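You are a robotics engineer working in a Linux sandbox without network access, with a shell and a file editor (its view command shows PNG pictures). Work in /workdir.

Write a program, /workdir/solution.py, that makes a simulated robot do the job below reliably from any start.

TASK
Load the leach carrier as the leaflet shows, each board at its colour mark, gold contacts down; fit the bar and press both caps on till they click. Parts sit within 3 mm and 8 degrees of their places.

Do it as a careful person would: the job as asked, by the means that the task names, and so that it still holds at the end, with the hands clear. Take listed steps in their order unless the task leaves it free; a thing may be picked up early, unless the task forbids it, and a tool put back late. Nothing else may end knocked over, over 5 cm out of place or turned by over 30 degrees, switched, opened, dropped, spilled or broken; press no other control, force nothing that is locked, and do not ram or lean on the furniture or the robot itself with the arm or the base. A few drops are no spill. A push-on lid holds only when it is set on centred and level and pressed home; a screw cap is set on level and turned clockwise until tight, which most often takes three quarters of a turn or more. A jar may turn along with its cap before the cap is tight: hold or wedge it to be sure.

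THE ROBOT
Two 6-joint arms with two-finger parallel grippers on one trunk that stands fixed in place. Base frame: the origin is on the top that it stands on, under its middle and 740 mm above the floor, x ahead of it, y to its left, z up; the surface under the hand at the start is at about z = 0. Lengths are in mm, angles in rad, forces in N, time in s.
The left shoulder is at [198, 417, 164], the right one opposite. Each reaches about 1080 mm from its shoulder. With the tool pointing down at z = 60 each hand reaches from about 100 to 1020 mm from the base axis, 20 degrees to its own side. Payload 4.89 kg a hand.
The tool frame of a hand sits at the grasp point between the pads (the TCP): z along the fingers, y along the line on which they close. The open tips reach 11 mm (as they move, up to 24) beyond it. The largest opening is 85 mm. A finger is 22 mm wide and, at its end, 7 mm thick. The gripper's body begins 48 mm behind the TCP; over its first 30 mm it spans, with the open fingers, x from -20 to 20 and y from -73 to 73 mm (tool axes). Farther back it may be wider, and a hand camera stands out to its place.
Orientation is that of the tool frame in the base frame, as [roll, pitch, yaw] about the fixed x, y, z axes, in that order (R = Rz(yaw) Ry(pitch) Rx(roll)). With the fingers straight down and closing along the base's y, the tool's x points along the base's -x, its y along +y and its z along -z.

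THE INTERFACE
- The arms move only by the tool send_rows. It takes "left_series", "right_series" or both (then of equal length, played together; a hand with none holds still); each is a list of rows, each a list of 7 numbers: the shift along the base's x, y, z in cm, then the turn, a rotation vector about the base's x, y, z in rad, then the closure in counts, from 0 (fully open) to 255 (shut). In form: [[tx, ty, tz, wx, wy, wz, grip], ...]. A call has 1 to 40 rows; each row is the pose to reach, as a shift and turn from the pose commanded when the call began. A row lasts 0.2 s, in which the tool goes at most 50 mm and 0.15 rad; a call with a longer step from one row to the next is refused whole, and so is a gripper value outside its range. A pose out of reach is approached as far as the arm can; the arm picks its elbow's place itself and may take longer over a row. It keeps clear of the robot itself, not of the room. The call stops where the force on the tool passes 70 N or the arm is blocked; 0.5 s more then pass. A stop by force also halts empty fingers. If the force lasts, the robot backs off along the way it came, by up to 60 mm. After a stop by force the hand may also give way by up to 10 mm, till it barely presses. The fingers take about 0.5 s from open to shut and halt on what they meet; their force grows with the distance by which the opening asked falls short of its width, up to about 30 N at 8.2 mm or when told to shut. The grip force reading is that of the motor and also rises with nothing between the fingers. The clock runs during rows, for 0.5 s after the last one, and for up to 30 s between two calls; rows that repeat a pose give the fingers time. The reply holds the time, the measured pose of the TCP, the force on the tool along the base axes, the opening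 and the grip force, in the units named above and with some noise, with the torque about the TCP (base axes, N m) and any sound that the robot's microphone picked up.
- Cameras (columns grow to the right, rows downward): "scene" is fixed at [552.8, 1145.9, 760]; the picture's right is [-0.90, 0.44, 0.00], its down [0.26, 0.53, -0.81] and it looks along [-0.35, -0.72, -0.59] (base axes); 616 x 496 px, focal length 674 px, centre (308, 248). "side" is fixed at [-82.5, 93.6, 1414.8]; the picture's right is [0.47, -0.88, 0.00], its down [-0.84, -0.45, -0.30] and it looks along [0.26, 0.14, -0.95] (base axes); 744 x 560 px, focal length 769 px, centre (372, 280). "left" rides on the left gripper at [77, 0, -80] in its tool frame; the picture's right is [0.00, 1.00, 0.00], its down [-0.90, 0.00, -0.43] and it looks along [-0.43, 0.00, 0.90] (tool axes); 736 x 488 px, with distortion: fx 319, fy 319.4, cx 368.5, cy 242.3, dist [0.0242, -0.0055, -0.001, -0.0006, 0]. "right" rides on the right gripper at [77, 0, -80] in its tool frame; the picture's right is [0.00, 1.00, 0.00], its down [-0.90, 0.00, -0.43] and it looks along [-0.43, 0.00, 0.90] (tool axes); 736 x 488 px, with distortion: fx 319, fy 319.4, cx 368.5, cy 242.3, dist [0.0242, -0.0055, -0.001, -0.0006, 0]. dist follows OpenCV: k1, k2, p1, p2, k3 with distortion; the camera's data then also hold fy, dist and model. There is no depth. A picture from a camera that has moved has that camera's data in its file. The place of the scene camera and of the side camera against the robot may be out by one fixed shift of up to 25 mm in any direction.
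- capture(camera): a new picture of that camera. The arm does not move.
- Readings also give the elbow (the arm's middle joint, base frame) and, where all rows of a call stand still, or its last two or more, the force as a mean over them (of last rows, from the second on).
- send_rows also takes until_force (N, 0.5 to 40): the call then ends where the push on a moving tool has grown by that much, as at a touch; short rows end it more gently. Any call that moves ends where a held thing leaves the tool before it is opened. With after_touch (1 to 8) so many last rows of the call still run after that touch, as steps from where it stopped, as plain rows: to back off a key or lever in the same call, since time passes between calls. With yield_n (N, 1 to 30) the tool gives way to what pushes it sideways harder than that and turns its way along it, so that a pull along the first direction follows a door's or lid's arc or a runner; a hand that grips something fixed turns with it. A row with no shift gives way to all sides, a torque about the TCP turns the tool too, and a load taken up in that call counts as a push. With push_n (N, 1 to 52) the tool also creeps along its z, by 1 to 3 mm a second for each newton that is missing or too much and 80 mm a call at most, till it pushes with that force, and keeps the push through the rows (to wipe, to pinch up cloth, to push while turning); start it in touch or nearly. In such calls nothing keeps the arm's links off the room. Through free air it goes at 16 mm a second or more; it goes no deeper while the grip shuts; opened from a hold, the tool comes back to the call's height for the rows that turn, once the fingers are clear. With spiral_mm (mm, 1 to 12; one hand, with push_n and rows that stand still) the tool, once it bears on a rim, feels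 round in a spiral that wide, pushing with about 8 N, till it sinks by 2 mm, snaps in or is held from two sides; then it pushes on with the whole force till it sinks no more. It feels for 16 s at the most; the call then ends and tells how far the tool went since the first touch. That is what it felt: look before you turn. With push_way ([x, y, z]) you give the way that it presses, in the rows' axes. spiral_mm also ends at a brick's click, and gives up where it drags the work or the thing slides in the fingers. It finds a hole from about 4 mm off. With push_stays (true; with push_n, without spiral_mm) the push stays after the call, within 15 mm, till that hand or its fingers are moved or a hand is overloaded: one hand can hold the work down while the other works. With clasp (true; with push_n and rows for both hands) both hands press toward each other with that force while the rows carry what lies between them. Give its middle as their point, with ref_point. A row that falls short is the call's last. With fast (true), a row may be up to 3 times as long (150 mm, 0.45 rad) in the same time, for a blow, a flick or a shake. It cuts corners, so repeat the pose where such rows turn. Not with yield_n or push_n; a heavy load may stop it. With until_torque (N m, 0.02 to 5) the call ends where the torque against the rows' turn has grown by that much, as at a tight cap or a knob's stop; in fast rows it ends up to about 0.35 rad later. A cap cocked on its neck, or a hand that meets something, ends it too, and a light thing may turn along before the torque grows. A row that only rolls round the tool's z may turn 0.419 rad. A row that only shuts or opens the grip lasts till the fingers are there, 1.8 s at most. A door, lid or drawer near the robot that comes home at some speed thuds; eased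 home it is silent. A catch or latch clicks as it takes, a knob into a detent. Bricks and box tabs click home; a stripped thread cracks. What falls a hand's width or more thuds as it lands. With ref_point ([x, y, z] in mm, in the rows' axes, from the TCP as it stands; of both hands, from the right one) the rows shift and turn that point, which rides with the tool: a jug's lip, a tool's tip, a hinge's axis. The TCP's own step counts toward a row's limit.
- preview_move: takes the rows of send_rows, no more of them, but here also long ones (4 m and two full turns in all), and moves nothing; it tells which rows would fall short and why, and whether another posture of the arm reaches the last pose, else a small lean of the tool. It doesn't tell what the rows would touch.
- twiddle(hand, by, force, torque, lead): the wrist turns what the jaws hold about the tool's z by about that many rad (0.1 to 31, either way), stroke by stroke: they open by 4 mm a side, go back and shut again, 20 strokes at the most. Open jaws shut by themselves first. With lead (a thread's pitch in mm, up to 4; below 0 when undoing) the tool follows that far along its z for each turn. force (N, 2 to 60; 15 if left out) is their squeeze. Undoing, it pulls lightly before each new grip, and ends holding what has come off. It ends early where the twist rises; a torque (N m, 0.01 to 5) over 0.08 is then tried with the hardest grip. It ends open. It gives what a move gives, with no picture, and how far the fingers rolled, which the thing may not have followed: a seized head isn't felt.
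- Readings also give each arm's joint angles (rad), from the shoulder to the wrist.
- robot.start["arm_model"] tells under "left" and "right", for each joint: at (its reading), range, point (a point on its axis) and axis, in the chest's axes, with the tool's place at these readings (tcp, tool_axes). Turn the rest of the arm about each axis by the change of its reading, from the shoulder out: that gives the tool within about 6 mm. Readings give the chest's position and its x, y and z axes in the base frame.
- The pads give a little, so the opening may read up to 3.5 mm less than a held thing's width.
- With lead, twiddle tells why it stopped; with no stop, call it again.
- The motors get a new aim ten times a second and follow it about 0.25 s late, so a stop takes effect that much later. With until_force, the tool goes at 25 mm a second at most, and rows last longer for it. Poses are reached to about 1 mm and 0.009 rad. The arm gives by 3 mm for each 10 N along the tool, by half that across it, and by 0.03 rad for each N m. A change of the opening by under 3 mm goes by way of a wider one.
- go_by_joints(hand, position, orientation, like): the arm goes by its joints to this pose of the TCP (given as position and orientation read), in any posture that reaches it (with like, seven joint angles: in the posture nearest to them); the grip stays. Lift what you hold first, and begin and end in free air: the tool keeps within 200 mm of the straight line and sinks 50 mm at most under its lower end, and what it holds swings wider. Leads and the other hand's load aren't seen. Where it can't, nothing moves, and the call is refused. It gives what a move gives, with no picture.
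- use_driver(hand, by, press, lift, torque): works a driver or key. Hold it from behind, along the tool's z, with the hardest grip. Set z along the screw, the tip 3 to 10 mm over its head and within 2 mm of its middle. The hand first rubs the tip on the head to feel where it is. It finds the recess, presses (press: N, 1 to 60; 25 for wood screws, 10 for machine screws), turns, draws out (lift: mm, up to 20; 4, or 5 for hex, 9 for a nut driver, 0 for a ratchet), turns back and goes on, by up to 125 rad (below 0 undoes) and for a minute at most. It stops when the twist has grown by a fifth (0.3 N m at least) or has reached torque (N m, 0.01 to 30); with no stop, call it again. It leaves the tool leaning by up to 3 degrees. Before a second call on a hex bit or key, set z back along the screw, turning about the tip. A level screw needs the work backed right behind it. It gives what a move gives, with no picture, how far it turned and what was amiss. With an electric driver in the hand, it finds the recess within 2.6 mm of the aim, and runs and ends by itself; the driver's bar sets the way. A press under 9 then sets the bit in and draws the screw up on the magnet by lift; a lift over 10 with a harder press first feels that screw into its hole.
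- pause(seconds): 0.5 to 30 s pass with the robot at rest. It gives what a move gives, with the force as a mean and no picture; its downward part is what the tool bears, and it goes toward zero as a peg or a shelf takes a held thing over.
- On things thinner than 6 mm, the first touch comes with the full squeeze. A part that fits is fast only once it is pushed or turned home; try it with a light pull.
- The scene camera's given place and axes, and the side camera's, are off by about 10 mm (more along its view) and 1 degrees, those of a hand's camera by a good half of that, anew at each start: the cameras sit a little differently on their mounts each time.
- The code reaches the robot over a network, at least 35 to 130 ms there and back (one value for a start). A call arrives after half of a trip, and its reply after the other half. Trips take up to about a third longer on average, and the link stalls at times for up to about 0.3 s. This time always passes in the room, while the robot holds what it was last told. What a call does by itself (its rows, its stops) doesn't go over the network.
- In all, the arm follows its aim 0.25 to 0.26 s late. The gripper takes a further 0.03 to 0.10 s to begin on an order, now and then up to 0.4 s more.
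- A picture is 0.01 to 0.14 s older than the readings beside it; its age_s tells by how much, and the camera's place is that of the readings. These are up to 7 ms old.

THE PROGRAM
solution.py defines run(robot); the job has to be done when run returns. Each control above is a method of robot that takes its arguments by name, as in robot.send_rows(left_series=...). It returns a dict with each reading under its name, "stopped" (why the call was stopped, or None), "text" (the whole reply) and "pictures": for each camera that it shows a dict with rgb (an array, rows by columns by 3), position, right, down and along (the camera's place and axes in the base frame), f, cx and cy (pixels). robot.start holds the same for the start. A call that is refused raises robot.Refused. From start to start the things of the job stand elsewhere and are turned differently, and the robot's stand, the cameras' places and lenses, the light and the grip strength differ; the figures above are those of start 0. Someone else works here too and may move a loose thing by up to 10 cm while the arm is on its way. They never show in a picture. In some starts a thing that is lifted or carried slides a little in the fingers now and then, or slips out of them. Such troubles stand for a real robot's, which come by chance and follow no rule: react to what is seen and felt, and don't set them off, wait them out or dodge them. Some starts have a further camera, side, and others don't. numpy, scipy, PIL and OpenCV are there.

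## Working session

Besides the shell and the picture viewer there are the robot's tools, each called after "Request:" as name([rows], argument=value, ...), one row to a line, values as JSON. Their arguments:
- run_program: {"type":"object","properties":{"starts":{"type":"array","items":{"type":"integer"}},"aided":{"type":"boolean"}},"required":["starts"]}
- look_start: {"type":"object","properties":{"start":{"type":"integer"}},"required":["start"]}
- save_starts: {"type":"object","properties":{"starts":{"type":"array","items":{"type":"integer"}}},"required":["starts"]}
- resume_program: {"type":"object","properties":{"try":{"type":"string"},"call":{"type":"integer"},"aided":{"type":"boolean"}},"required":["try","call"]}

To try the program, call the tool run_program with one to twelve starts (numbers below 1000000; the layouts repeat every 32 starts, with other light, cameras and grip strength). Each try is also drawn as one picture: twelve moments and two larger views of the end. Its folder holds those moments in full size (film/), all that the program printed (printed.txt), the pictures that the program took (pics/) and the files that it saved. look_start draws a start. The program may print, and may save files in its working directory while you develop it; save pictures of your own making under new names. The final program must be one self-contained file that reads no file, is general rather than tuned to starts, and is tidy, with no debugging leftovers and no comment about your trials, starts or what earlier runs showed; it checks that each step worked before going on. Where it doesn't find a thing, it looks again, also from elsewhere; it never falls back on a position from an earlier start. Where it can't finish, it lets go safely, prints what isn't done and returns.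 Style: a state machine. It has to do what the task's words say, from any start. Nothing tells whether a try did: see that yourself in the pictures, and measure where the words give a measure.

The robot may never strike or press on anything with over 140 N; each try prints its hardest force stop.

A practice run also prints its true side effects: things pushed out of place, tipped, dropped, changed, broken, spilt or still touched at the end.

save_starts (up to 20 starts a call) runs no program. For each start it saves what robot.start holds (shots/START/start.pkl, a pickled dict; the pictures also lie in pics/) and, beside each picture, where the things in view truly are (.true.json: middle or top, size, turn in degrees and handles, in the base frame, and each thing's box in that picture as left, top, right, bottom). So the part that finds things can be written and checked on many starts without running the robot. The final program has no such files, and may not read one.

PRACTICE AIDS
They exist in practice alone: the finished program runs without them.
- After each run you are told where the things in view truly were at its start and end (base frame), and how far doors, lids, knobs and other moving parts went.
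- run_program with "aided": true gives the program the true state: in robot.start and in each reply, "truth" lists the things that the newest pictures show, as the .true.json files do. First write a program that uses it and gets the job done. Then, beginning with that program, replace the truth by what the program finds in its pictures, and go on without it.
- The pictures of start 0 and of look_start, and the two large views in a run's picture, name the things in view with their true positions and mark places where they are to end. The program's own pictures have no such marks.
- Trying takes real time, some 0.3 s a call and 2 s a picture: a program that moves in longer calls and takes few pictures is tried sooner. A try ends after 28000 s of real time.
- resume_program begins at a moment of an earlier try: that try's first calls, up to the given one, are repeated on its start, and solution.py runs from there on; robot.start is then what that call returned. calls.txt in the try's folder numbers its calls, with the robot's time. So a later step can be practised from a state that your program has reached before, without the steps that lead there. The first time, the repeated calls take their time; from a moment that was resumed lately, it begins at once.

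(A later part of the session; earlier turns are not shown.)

```bash
cd /workdir && ls -la src src_old19 && wc -l src/*.py && cat src/p1_geometry.py
```

```text
src:
total 104
drwxr-xr-x 2 agent agent  4096 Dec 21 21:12 .
drwxr-xr-x 9 agent agent  4096 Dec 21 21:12 ..
-rw-r--r-- 1 agent agent  7972 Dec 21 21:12 p1_geometry.py
-rw-r--r-- 1 agent agent 18680 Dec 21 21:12 p2_vision.py
-rw-r--r-- 1 agent agent 21206 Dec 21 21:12 p3_parts.py
-rw-r--r-- 1 agent agent  9523 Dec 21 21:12 p4_hand.py
-rw-r--r-- 1 agent agent  5716 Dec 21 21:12 p5_grasps.py
-rw-r--r-- 1 agent agent 20938 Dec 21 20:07 p5_job.py

src_old19:
total 96
drwxr-xr-x 2 agent agent  4096 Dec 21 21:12 .
drwxr-xr-x 9 agent agent  4096 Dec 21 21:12 ..
-rw-r--r-- 1 agent agent  6930 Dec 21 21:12 p1_geometry.py
-rw-r--r-- 1 agent agent 18235 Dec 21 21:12 p2_vision.py
-rw-r--r-- 1 agent agent 20898 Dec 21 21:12 p3_parts.py
-rw-r--r-- 1 agent agent  8785 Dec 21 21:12 p4_hand.py
-rw-r--r-- 1 agent agent 20938 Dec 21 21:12 p5_job.py
  259 src/p1_geometry.py
  358 src/p2_vision.py
  372 src/p3_parts.py
  207 src/p4_hand.py
  117 src/p5_grasps.py
  439 src/p5_job.py
 1752 total
"""Loads the leach carrier: dividers, boards, clamp bar and caps, in the leaflet's order.

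Everything is found with the two hand cameras, which are first calibrated on the carrier.
Lengths are in mm and angles in rad; a pose is a 4 x 4 matrix in the base frame.
"""
import itertools
from dataclasses import dataclass, field
from enum import Enum, auto

import cv2
import numpy as np
from scipy.optimize import least_squares
from scipy.spatial.transform import Rotation

# The carrier and the racks are trays with like slots. A tray's x runs across its slots and its y
# along them; the carrier's x points to its red end.
TRAY_TOP = 17.0
TRAY_HALF_WIDTH = 74.9
SLOT_HALF_MOUTH = 3.35
STOP_TOP = 14.0
SLOT_FLOOR = 8.0
CARRIER_PITCH = 20.0
CARRIER_HALF_LENGTH = 141.0
RACK_PITCH = 22.0
POST_X = 128.0
POST_SHOULDER = 39.0
PIN_TOP = 58.0

# A board's frame lies in the middle of its top edge, with x along it and y toward its chips.
BOARD_HEIGHT = 30.0
CONTACTS_HEIGHT = 4.0
BOARD_TOP = SLOT_FLOOR + BOARD_HEIGHT
BOARD_LENGTH = {"yellow": 140.0, "green": 133.35, "blue": 67.6, "red": 133.35}
HALF_SLOT_Y = 35.9
LOADING_ORDER = ("yellow", "green", "blue", "red")
SLOT_COLOURS = 3 * ["green"] + ["yellow"] + 3 * ["blue"] + ["yellow"] + 3 * ["red"]

BAR_HALF_LENGTH = 142.5
BAR_HALF_WIDTH = 15.0
BAR_THICKNESS = 8.0
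BAR_HOLE_RADIUS = 4.8
HANDLE_TOP = 48.0
HANDLE_WIDTH = 14.0
CAP_RADIUS = 11.0
CAP_HEIGHT = 16.0

# The robot.
ARM_BASE = {"left": np.array([60.0, 420.0]), "right": np.array([60.0, -420.0])}
MAST = np.array([0.0, 0.0])
SHOULDER_HEIGHT = 164.0
WRIST_OFFSET = 127.0
WRIST_LENGTH = 242.0
CAMERA_LEAN = 0.445
FULL_GAP = 85.0
BENCH_GREY = np.array([108.0, 111.0, 115.0])
BENCH_MIDDLE = np.array([270.0, 130.0, 0.0])
WORK_AREA = ((20.0, 620.0), (-400.0, 660.0))
CAP_AREA = ((-20.0, 720.0), (-460.0, 720.0))


class Trouble(Exception):
    """A step did not work out."""


def pose(x=0.0, y=0.0, z=0.0, yaw=0.0, pitch=0.0, roll=0.0):
    result = np.eye(4)
    result[:3, :3] = Rotation.from_euler("xyz", [roll, pitch, yaw]).as_matrix()
    result[:3, 3] = x, y, z
    return result


def twist(vector):
    """The pose for a rotation vector followed by a shift."""
    result = np.eye(4)
    result[:3, :3] = Rotation.from_rotvec(vector[:3]).as_matrix()
    result[:3, 3] = vector[3:]
    return result


def shifted(frame, shift):
    result = frame.copy()
    result[:3, 3] += shift
    return result


def raised(frame, height):
    return shifted(frame, (0.0, 0.0, height))


def inverse(frame):
    return np.linalg.inv(frame)


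def apply(frame, points):
    return np.asarray(points, float) @ frame[:3, :3].T + frame[:3, 3]


def turn_between(start, end):
    return Rotation.from_matrix(end[:3, :3] @ start[:3, :3].T).as_rotvec()


def heading(frame):
    """The yaw of a frame, read from its y axis."""
    return np.arctan2(-frame[0, 1], frame[1, 1])


def wrap(angle):
    return (angle + np.pi) % (2 * np.pi) - np.pi


def distance(a, b):
    return float(np.linalg.norm(np.asarray(a)[:2] - np.asarray(b)[:2]))


def lattice(xs, ys, zs):
    """All points with these coordinates, as an n x 3 array."""
    return np.stack(np.meshgrid(xs, ys, zs, indexing="ij"), -1).reshape(-1, 3).astype(float)


def circle(count):
    angles = np.arange(count) * 2 * np.pi / count
    return np.stack([np.cos(angles), np.sin(angles), np.zeros(count)], 1)


FINGERS_DOWN = pose(yaw=np.pi, roll=np.pi)
HALF_TURN = pose(yaw=np.pi)
CAMERA_ON_TOOL = pose(77.0, 0.0, -80.0, pitch=-CAMERA_LEAN) @ pose(yaw=np.pi / 2)


def tool_pose(x, y, z, yaw=0.0, pitch=0.0):
    """A tool pointing down, its camera behind it as seen along yaw."""
    return pose(x, y, z, yaw, pitch) @ FINGERS_DOWN


def tip_reach(gap):
    """How far the fingertips stand beyond the TCP at this opening."""
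    return 24.0 - 13.0 * (max(gap, 0.0) / FULL_GAP) ** 2.5


FINGERTIPS = (0.0, 0.0, tip_reach(0.0))


def lowest_tip(tool):
    """The level of the lowest corner of the shut fingertips."""
    return apply(tool, np.add(FINGERTIPS, [(-11, 0, 0), (11, 0, 0)]))[:, 2].min()


@dataclass(eq=False)
class Berth:
    """The room for one board in a tray."""
    tray: "Tray"
    x: float
    y: float
    colour: str
    chips: int = 1
    filled: bool = False

    @property
    def length(self):
        return BOARD_LENGTH[self.colour]

    @property
    def frame(self):
        return self.tray.frame @ pose(self.x, self.y, BOARD_TOP, -self.chips * np.pi / 2)


@dataclass(eq=False)
class Stray:
    """A board that is in no berth, at the frame where it was last known to be."""
    colour: str
    frame: np.ndarray

    @property
    def length(self):
        return BOARD_LENGTH[self.colour]

    @property
    def centre(self):
        return apply(self.frame, (0.0, 0.0, -BOARD_HEIGHT / 2))


@dataclass(eq=False)
class Tray:
    frame: np.ndarray
    slots: int
    is_carrier: bool = False
    berths: list = field(default_factory=list)
    bar_fitted: bool = False

    @property
    def slot_xs(self):
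        pitch = CARRIER_PITCH if self.is_carrier else RACK_PITCH
        return (np.arange(self.slots) - (self.slots - 1) / 2) * pitch

    @property
    def half_length(self):
        return CARRIER_HALF_LENGTH if self.is_carrier else self.slots * RACK_PITCH / 2

    @property
    def centre(self):
        return self.frame[:3, 3]

    def covers(self, points, margin=0.0):
        local = np.abs(apply(inverse(self.frame), points))
        return (local[..., 0] < self.half_length + margin) & (local[..., 1] < TRAY_HALF_WIDTH + margin)

    def blocks(self, lean=0.0):
        """What stands on the tray, as boxes (lowest corner, highest corner) in its frame."""
        boxes = [((b.x - 2 - lean, b.y - b.length / 2 - 1, TRAY_TOP), (b.x + 2 + lean, b.y + b.length / 2 + 1, BOARD_TOP))
                 for b in self.berths if b.filled]
        if self.is_carrier:
            boxes += [((x - 12, -12, TRAY_TOP), (x + 12, 12, PIN_TOP + 6)) for x in (-POST_X, POST_X)]
        if self.bar_fitted:
            boxes += [((-145, -17, POST_SHOULDER), (145, 17, POST_SHOULDER + BAR_THICKNESS)),
                      ((-57, -8, POST_SHOULDER), (57, 8, POST_SHOULDER + HANDLE_TOP))]
        return boxes

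    def in_sight(self, eye, points):
        """Which points nothing on the tray hides from the eye, all in the tray's frame."""
        clear = np.ones(len(points), bool)
        rays = eye - points
        rays[np.abs(rays) < 1e-6] = 1e-6
        for low, high in self.blocks(lean=2.0):
            a, b = (np.array(low) - points) / rays, (np.array(high) - points) / rays
            enter, leave = np.minimum(a, b).max(1), np.maximum(a, b).min(1)
            clear &= (enter > leave) | (leave <= 0)
        return clear


def ground_level(points, trays):
    return TRAY_TOP * np.any([tray.covers(points) for tray in trays], 0)


def obstructed(points, trays):
    """Whether any of these points lies in the bench, in a tray or in what stands on one."""
    for tray in trays:
        local = apply(inverse(tray.frame), points)
        if any(np.all((local > low) & (local < high), 1).any() for low, high in tray.blocks()):
            return True
    return bool(np.any(points[:, 2] < ground_level(points, trays)))


def fingers_fit(tool, gap, trays):
    """Whether there is room for both fingers at this opening."""
    points = [lattice(np.linspace(-11, 11, 8), side * (gap / 2 + np.linspace(0, min(7 + 1.2 * up, 10 + 0.45 * up), 9)),
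                      [tip_reach(gap) - up]) for side in (-1, 1) for up in (1, 4, 8, 14, 20, 30, 42)]
    return not obstructed(apply(tool, np.concatenate(points)), trays)


def berths_of(tray, x, colour):
    ys = (-HALF_SLOT_Y, HALF_SLOT_Y) if colour == "blue" else (0.0,)
    return [Berth(tray, x, y, colour) for y in ys]


def new_carrier(frame):
    carrier = Tray(frame, len(SLOT_COLOURS), is_carrier=True)
    for x, colour in zip(carrier.slot_xs, SLOT_COLOURS):
        carrier.berths += berths_of(carrier, x, colour)
    return carrier
```

```bash
cd /workdir && cat src/p2_vision.py
```

```text
# ---------------------------------------------------------------------------------------------
# Cameras and edge fitting

class Camera:
    """A hand camera at one place. mount is its measured error against the nominal mounting."""

    def __init__(self, lens, tool, gap, mount=None):
        self.lens, self.tool, self.gap = lens, tool, gap
        self.margin = 10.0 if mount is None else 3.0
        self.remount(np.zeros(6) if mount is None else mount)

    def remount(self, mount):
        self.frame = self.tool @ CAMERA_ON_TOOL @ twist(mount)
        self.eye = self.frame[:3, 3]

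    def project(self, points):
        local = (np.asarray(points, float) - self.eye) @ self.frame[:3, :3]
        depth = np.maximum(local[..., 2], 1e-3)
        x, y = np.clip(local[..., 0] / depth, -2, 2), np.clip(local[..., 1] / depth, -2, 2)
        k1, k2, p1, p2, k3 = self.lens.get("dist", np.zeros(5))
        r2 = x * x + y * y
        gain = 1 + r2 * (k1 + r2 * (k2 + r2 * k3))
        x, y = x * gain + 2 * p1 * x * y + p2 * (r2 + 2 * x * x), y * gain + p1 * (r2 + 2 * y * y) + 2 * p2 * x * y
        return np.stack([self.lens["cx"] + self.lens["f"] * x,
                         self.lens["cy"] + self.lens.get("fy", self.lens["f"]) * y], -1)

    def frames(self, points, border=6.0):
        """Which points fall within the picture."""
        pixels = self.project(points)
        size = np.array(self.lens["rgb"].shape[1::-1])
        return np.all((pixels > border) & (pixels < size - 1 - border), -1)

    def shows(self, points, border=6.0):
        """Which points fall within the picture and are not behind the gripper."""
        to_tool = inverse(self.tool)
        eye, local = apply(to_tool, self.eye), apply(to_tool, points)
        tip, half, m = tip_reach(self.gap), self.gap / 2, self.margin
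        seen = self.frames(points, border)
        for x in (13.0, 0.0, -13.0):
            share = (eye[0] - x) / np.maximum(eye[0] - local[..., 0], 1e-3)
            y = np.abs(eye[1] + share * (local[..., 1] - eye[1]))
            z = eye[2] + share * (local[..., 2] - eye[2])
            finger = (z < tip + m) & (y > half - m) & (y < half + 14 + m)
            linkage = (z < tip - 34 + m) & (y < half + 55 + m) & (y > half - 25 - m)
            seen &= (share > 1) | ~(finger | linkage | (z < -44 + m))
        return seen


class View(Camera):
    """A picture from a hand camera."""

    def __init__(self, picture, gap, mount=None, gains=1.0):
        nominal = np.eye(4)
        nominal[:3, :3] = Rotation.from_matrix(np.stack([picture[k] for k in ("right", "down", "along")], 1)).as_matrix()
        nominal[:3, 3] = picture["position"]
        super().__init__(picture, nominal @ inverse(CAMERA_ON_TOOL), gap, mount)
        self.rgb = np.asarray(picture["rgb"], np.float32) * gains
        self.grey = self.rgb[..., :2].mean(2)

    def sample(self, points, image=None):
        return read_pixels(self.rgb if image is None else image, self.project(points))


def read_pixels(image, pixels):
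    """The image's values at an array of pixel places (n x 2 or n x m x 2)."""
    grid = pixels.astype(np.float32).reshape(pixels.shape[0], -1, 2)
    values = cv2.remap(image, grid, None, cv2.INTER_CUBIC, borderMode=cv2.BORDER_REPLICATE)
    return values.reshape(pixels.shape[:-1] + image.shape[2:])


def unit(vectors):
    return vectors / np.maximum(np.linalg.norm(vectors, axis=-1, keepdims=True), 1e-9)


def colour_masks(rgb, least_saturation=0.42):
    """For each colour of the job, which of these values have it."""
    hsv = cv2.cvtColor(np.clip(rgb, 0, 255).astype(np.float32).reshape(-1, 1, 3), cv2.COLOR_RGB2HSV)
    hue, saturation, value = (hsv[..., k].reshape(rgb.shape[:-1]) for k in range(3))
    vivid = (saturation > least_saturation) & (saturation * value > 14)
    return {"yellow": vivid & (hue > 34) & (hue < 62) & (saturation > 0.55),
            "green": vivid & (hue > 95) & (hue < 175),
            "blue": vivid & (hue > 205) & (hue < 260),
            "red": vivid & ((hue > 340) | (hue < 22)),
            "orange": vivid & (hue > 6) & (hue < 32) & (saturation > 0.55)}


@dataclass
class Edges:
    """Points on a thing's level edges, with normals toward the brighter side and a kind each."""
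    points: np.ndarray
    normals: np.ndarray
    kinds: np.ndarray

    @staticmethod
    def join(parts):
        """parts holds (points, normal or normals, kind)."""
        return Edges(np.concatenate([p for p, _, _ in parts]),
                     np.concatenate([np.broadcast_to(np.asarray(n, float), p.shape) for p, n, _ in parts]),
                     np.concatenate([np.full(len(p), kind) for p, _, kind in parts]))

    def __getitem__(self, chosen):
        return Edges(self.points[chosen], self.normals[chosen], self.kinds[chosen])


class Trace:
    """Where a view shows the edges that lie within reach (mm) of their expected places."""

    def __init__(self, view, frame, edges, reach):
        self.view = view
        edges = edges[view.shows(apply(frame, edges.points))]
        self.expected = edges.kinds
        self.edges, self.pixels, self.across, self.scale = edges, np.zeros((0, 2)), np.zeros((0, 2)), np.zeros(0)
        if len(edges.kinds):
            self._search(frame, reach)

    def _search(self, frame, reach):
        view, edges = self.view, self.edges
        pixels = view.project(apply(frame, edges.points))
        along = unit(view.project(apply(frame, edges.points + np.cross(edges.normals, (0, 0, 1.0)))) - pixels)
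        across = along[:, ::-1] * (-1, 1)
        scale = np.sum(across * (view.project(apply(frame, edges.points + edges.normals)) - pixels), 1)
        across, scale = across * np.sign(scale)[:, None], np.abs(scale)
        limit = np.clip(reach * scale, 2.0, 45.0)
        offsets = np.arange(-limit.max() - 1, limit.max() + 1.01, 0.25)
        lines = pixels[:, None] + offsets[None, :, None] * across[:, None]
        profile = np.mean([read_pixels(view.grey, lines + k * along[:, None]) for k in (-1.2, 0, 1.2)], 0)
        slope, offsets = profile[:, 6:] - profile[:, :-6], offsets[3:-3]
        inner = np.where(np.abs(offsets[1:-1]) <= limit[:, None], slope[:, 1:-1], 0)
        peaks = (inner >= slope[:, :-2]) & (inner > slope[:, 2:]) & (inner > 0.3 * inner.max(1, keepdims=True))
        # A slot's mouth is the outermost of the steps that lead down into the slot.
        outermost = peaks.shape[1] - np.argmax(peaks[:, ::-1], 1)
        best = np.where(edges.kinds == "slot", outermost, np.argmax(inner * peaks, 1) + 1)
        rows = np.arange(len(best))
        a, b, c = slope[rows, best - 1], slope[rows, best], slope[rows, best + 1]
        offset = offsets[best] + 0.25 * np.clip((a - c) / np.minimum(2 * (a - 2 * b + c), -1e-6), -1, 1)
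        found = peaks.any(1) & (b > 2.0 + 0.035 * np.abs(profile).max(1))
        self.edges, self.across, self.scale = edges[found], across[found], scale[found]
        self.pixels = (pixels + offset[:, None] * across)[found]

    def errors(self, frame):
        """How far (mm) each found edge lies from where this frame puts it."""
        return np.sum((self.view.project(apply(frame, self.edges.points)) - self.pixels) * self.across, 1) / self.scale

    def support(self, frame, kind, tolerance=0.8):
        """The number of points of this kind that agree with the frame, and their share."""
        agree = np.abs(self.errors(frame)) < np.maximum(tolerance, 0.8 / self.scale)
        count = int(np.sum(agree & (self.edges.kinds == kind)))
        return count, count / max(np.sum(self.expected == kind), 1)


def slid(frame, step):
    """The frame moved within its own xy plane; the turn is given as mm at 100 mm."""
    return frame @ pose(step[0], step[1], 0.0, step[2] / 100)


def fit_flat(trace, frame, softness):
    """The frame, slid and turned to match the trace best."""
    def errors(step):
        return np.r_[trace.errors(slid(frame, step)), 0.02 * step]
    return slid(frame, least_squares(errors, np.zeros(3), loss="cauchy", f_scale=softness).x)


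def fit_mount(traces, frame, mount, softness):
    """The flat frame and the camera's mounting error that match the traces best."""
    def errors(x):
        for trace in traces:
            trace.view.remount(x[3:] * scales)
        return np.concatenate([t.errors(slid(frame, x[:3])) for t in traces] + [0.02 * x[3:]])
    scales = np.array([0.002, 0.002, 0.002, 1.0, 1.0, 1.0])
    best = least_squares(errors, np.r_[np.zeros(3), mount / scales], loss="cauchy", f_scale=softness).x
    errors(best)
    return slid(frame, best[:3]), best[3:] * scales


class TopView:
    """A view redrawn as seen from above on the level z: rows run along x and columns along y."""

    def __init__(self, view, z, area=WORK_AREA, step=2.0):
        xs, ys = np.arange(*area[0], step), np.arange(*area[1], step)
        self.step = step
        self.points = lattice(xs, ys, [z]).reshape(len(xs), len(ys), 3)
        self.valid = view.shows(self.points, 2.0)
        for spot, radius in ((ARM_BASE["left"], 85), (ARM_BASE["right"], 85), (MAST, 55)):
            self.valid &= ~self.near(spot, radius)
        pixels_per_step = step * view.lens["f"] / (view.eye[2] - z)
        smooth = cv2.GaussianBlur(view.rgb, (0, 0), max(0.4 * pixels_per_step, 0.3))
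        self.rgb = np.clip(view.sample(self.points, smooth), 0, 255)

    def near(self, point, radius):
        return np.linalg.norm(self.points[..., :2] - point[:2], axis=-1) < radius

    def against_bench(self, level):
        """The logarithm of a level against that of the bench, which fills much of any view."""
        level = np.log(level + 10)
        return level - (np.median(level[self.valid]) if self.valid.any() else 0.0)

    def paleness(self):
        return np.clip(self.against_bench(self.rgb[..., :2].mean(2)) / 0.3, 0, 1)

    def darkness(self):
        return np.clip(-self.against_bench(self.rgb.min(2)) / 0.9, 0, 1)

    def bareness(self):
        """Where the view shows nothing but the grey bench."""
        level = self.rgb.max(2)
        return self.valid & (np.abs(self.against_bench(level) + 0.1) < 0.45) & (np.ptp(self.rgb, axis=2) < 4 + 0.2 * level)

    def pick(self, layer, points):
        """The layer's values at these points, zero outside the view."""
        cells = (np.asarray(points)[:, 1::-1] - self.points[0, 0, 1::-1]) / self.step
        return cv2.remap(layer.astype(np.float32), cells[None].astype(np.float32), None, cv2.INTER_NEAREST)[0]

    def best_box(self, contrast, half_size, allowed):
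        """The box around an allowed middle in which contrast stands out most on all sides: (score, frame)."""
        side = int(np.hypot(*self.valid.shape))
        length, width = (int(round(2 * h / self.step)) for h in half_size)
        rim = int(round(12 / self.step))
        layers = np.dstack([self.valid, contrast * self.valid, allowed]).astype(np.float32)

        def attempt(angle):
            warp = cv2.getRotationMatrix2D((self.valid.shape[1] / 2, self.valid.shape[0] / 2), np.degrees(angle), 1)
            warp[:, 2] += (side - np.array(self.valid.shape[::-1])) / 2
            turned = cv2.warpAffine(layers, warp, (side, side))
            body = cv2.blur(turned[..., :2], (width, length))
            inside = body[..., 1] / np.maximum(body[..., 0], 1e-3)
            flanks = []
            for axis, size, span in ((0, (width, rim), length), (1, (rim, length), width)):
                strip = cv2.blur(turned[..., :2], size)
                level = np.where(strip[..., 0] > 0.15, strip[..., 1] / np.maximum(strip[..., 0], 1e-3), np.nan)
                for sign in (-1, 1):
                    flanks.append(np.nan_to_num(inside - np.roll(level, sign * (span + rim + 2) // 2, axis), nan=0.2))
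            score = np.min(flanks, 0) + np.mean(flanks, 0)
            score[(body[..., 0] < 0.6) | (turned[..., 2] < 0.5)] = -9
            _, value, _, spot = cv2.minMaxLoc(score)
            column, row = cv2.invertAffineTransform(warp) @ (spot[0] - 0.5 * (1 - width % 2),
                                                             spot[1] - 0.5 * (1 - length % 2), 1)
            x, y = self.points[0, 0, :2] + self.step * np.array([row, column])
            return value, angle, pose(x, y, 0.0, -angle)

        rough = max((attempt(a) for a in np.radians(np.arange(0, 180, 6))), key=lambda r: r[0])
        score, _, frame = max((attempt(rough[1] + a) for a in np.radians([-3, -1.5, 0, 1.5, 3])), key=lambda r: r[0])
        return score, frame


def around(point, radius):
    return (point[0] - radius, point[0] + radius), (point[1] - radius, point[1] + radius)


# ---------------------------------------------------------------------------------------------
# The carrier

def carrier_edges(carrier, frame, view, with_slots):
    """The edges of the carrier that the view can show if the carrier lies at this frame."""
    xs, ys = np.arange(-136.0, 137.0, 4.0), np.arange(-68.0, 69.0, 4.0)
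    eye, parts = apply(inverse(frame), view.eye), []
    for s in (-1, 1):
        # The ends are bevelled: a steep view shows the bevel's foot, a flat one its top.
        steep = CARRIER_HALF_LENGTH - s * eye[0] < 0.6 * (eye[2] - TRAY_TOP)
        x, z = (CARRIER_HALF_LENGTH + 1.5, TRAY_TOP - 2.5) if steep else (CARRIER_HALF_LENGTH, TRAY_TOP)
        parts.append((lattice([s * x], ys, [z]), (-s, 0, 0), "end"))
        parts.append((lattice(xs, [s * TRAY_HALF_WIDTH], [TRAY_TOP]), (0, -s, 0), "rail"))
        if with_slots:
            mouths = lattice(carrier.slot_xs + s * SLOT_HALF_MOUTH, np.linspace(-62, 62, 16), [TRAY_TOP])
            parts.append((mouths, (s, 0, 0), "slot"))
    edges = Edges.join(parts)
    return edges[carrier.in_sight(eye, edges.points)]


def carrier_is_confirmed(trace, frame):
    """Whether enough edges are in view and all kinds agree with the frame, which a shift by a slot would not."""
    counts = {}
    for kind, least in (("rail", 0.7), ("end", 0.45), ("slot", 0.55)):
        counts[kind], share = trace.support(frame, kind, 1.2 if kind == "end" else 0.8)
        if share < least and np.sum(trace.expected == kind) >= 10:
            return False
    return counts["rail"] >= 8 and (counts["slot"] >= 30 or counts["end"] >= 12)


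def fit_carrier(view, carrier, guess, reach=6.0):
    """The carrier's exact frame near the guess, or None if the view doesn't show it there."""
    frame = guess
    for span, with_slots, softness in ((reach, False, 1.5), (reach / 2, False, 0.7), (2.5, True, 0.5), (1.5, True, 0.25)):
        trace = Trace(view, frame, carrier_edges(carrier, frame, view, with_slots), span)
        frame = fit_flat(trace, frame, softness)
    trace_log("fit", np.round(frame[:2, 3], 2), round(np.degrees(heading(frame)), 2), [(k, n, round(s, 2)) for k in ("rail", "end", "slot") for n, s in [trace.support(frame, k)]])  #DBG
    near = distance(frame[:3, 3], guess[:3, 3]) < reach + 4
    return frame if near and carrier_is_confirmed(trace, frame) else None


def carrier_in_place(view, carrier):
    """Whether the carrier's long sides are still where they were, as far as the view can tell."""
    trace = Trace(view, carrier.frame, carrier_edges(carrier, carrier.frame, view, False), 3.0)
    trace_log("in place", trace.support(carrier.frame, "rail", 1.5), np.sum(trace.expected == "rail"))  #DBG
    return np.sum(trace.expected == "rail") < 8 or trace.support(carrier.frame, "rail", 1.5)[1] > 0.5


def turned_like(frame, other):
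    """The frame, turned by half a turn if that brings it nearer to the other."""
    return frame if frame[:3, 0] @ other[:3, 0] >= 0 else frame @ HALF_TURN


def spot_carrier(view, carrier, point, radius):
    """A rough frame for the carrier, its middle within radius of the point; or None."""
    top = TopView(view, TRAY_TOP, around(point, radius + 180), 3.0)
    score, frame = top.best_box(top.paleness(), (CARRIER_HALF_LENGTH, TRAY_HALF_WIDTH), top.near(point, radius))
    trace_log("spot", round(score, 2), np.round(frame[:2, 3], 1), round(np.degrees(heading(frame)), 1))  #DBG
    return turned_like(frame, carrier.frame) if score > 0.4 else None


def mark_evidence(view, carrier):
    """Above zero if the marks on a side face show red toward the carrier's x, below zero if green."""
    eye = apply(inverse(carrier.frame), view.eye)
    if abs(eye[1]) < TRAY_HALF_WIDTH + 0.1 * eye[2]:
        return 0.0
    evidence = 0.0
    for x, colour in zip(carrier.slot_xs, SLOT_COLOURS):
        points = apply(carrier.frame, lattice(x + np.arange(-5.0, 6.0), [np.sign(eye[1]) * TRAY_HALF_WIDTH],
                                              np.arange(4.0, 14.0)))
        if colour in ("red", "green") and view.shows(points).all():
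            masks = colour_masks(view.sample(points))
            evidence += np.sign(x) * (masks["red"].mean() - masks["green"].mean())
    return evidence


def calibrate(views, carrier):
    """The camera's mounting error and the carrier's frame from several views of it, or None."""
    def refine(group, frame, mount, stages):
        for span, with_slots, softness in stages:
            traces = [Trace(view, frame, carrier_edges(carrier, frame, view, with_slots), span) for view in group]
            frame, mount = fit_mount(traces, frame, mount, softness)
        return [trace for trace in traces if carrier_is_confirmed(trace, frame)], frame, mount

    close = [(5, False, 1.0), (2.5, True, 0.5), (1.5, True, 0.3)]
    found = []
    for view in views:
        rough = spot_carrier(view, carrier, carrier.centre, 45)
        if rough is not None:
            found += refine([view], rough, np.zeros(6), [(15, False, 2.5)] + close)[0]
    if not found:
        return None
    frame, mount = carrier.frame, np.zeros(6)
    for softness in (20.0, 3.0, 0.5):
        frame, mount = fit_mount(found, frame, mount, softness)
    for view in views:
        view.remount(mount)
    confirmed, frame, mount = refine(views, frame, mount, [(8, False, 1.0)] + close)
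    trace_log("calibrated", len(found), len(confirmed), np.round(mount, 4).tolist(), np.round(frame[:2, 3], 2), round(np.degrees(heading(frame)), 2), [round(np.median(np.abs(t.errors(frame))), 2) for t in confirmed])  #DBG
    return (mount, frame) if len(confirmed) >= 3 else None


def white_balance(views, carrier):
    """Gains for the three channels that give the bench round the carrier its usual grey."""
    ring = apply(carrier.frame, lattice(np.arange(-200.0, 201, 8), np.arange(-140.0, 141, 8), [0.0]))
    ring = ring[~carrier.covers(ring, 15.0)]
    values = np.concatenate([view.sample(ring[view.shows(ring)]) for view in views])
    return (BENCH_GREY / np.median(values, 0)).astype(np.float32)
```

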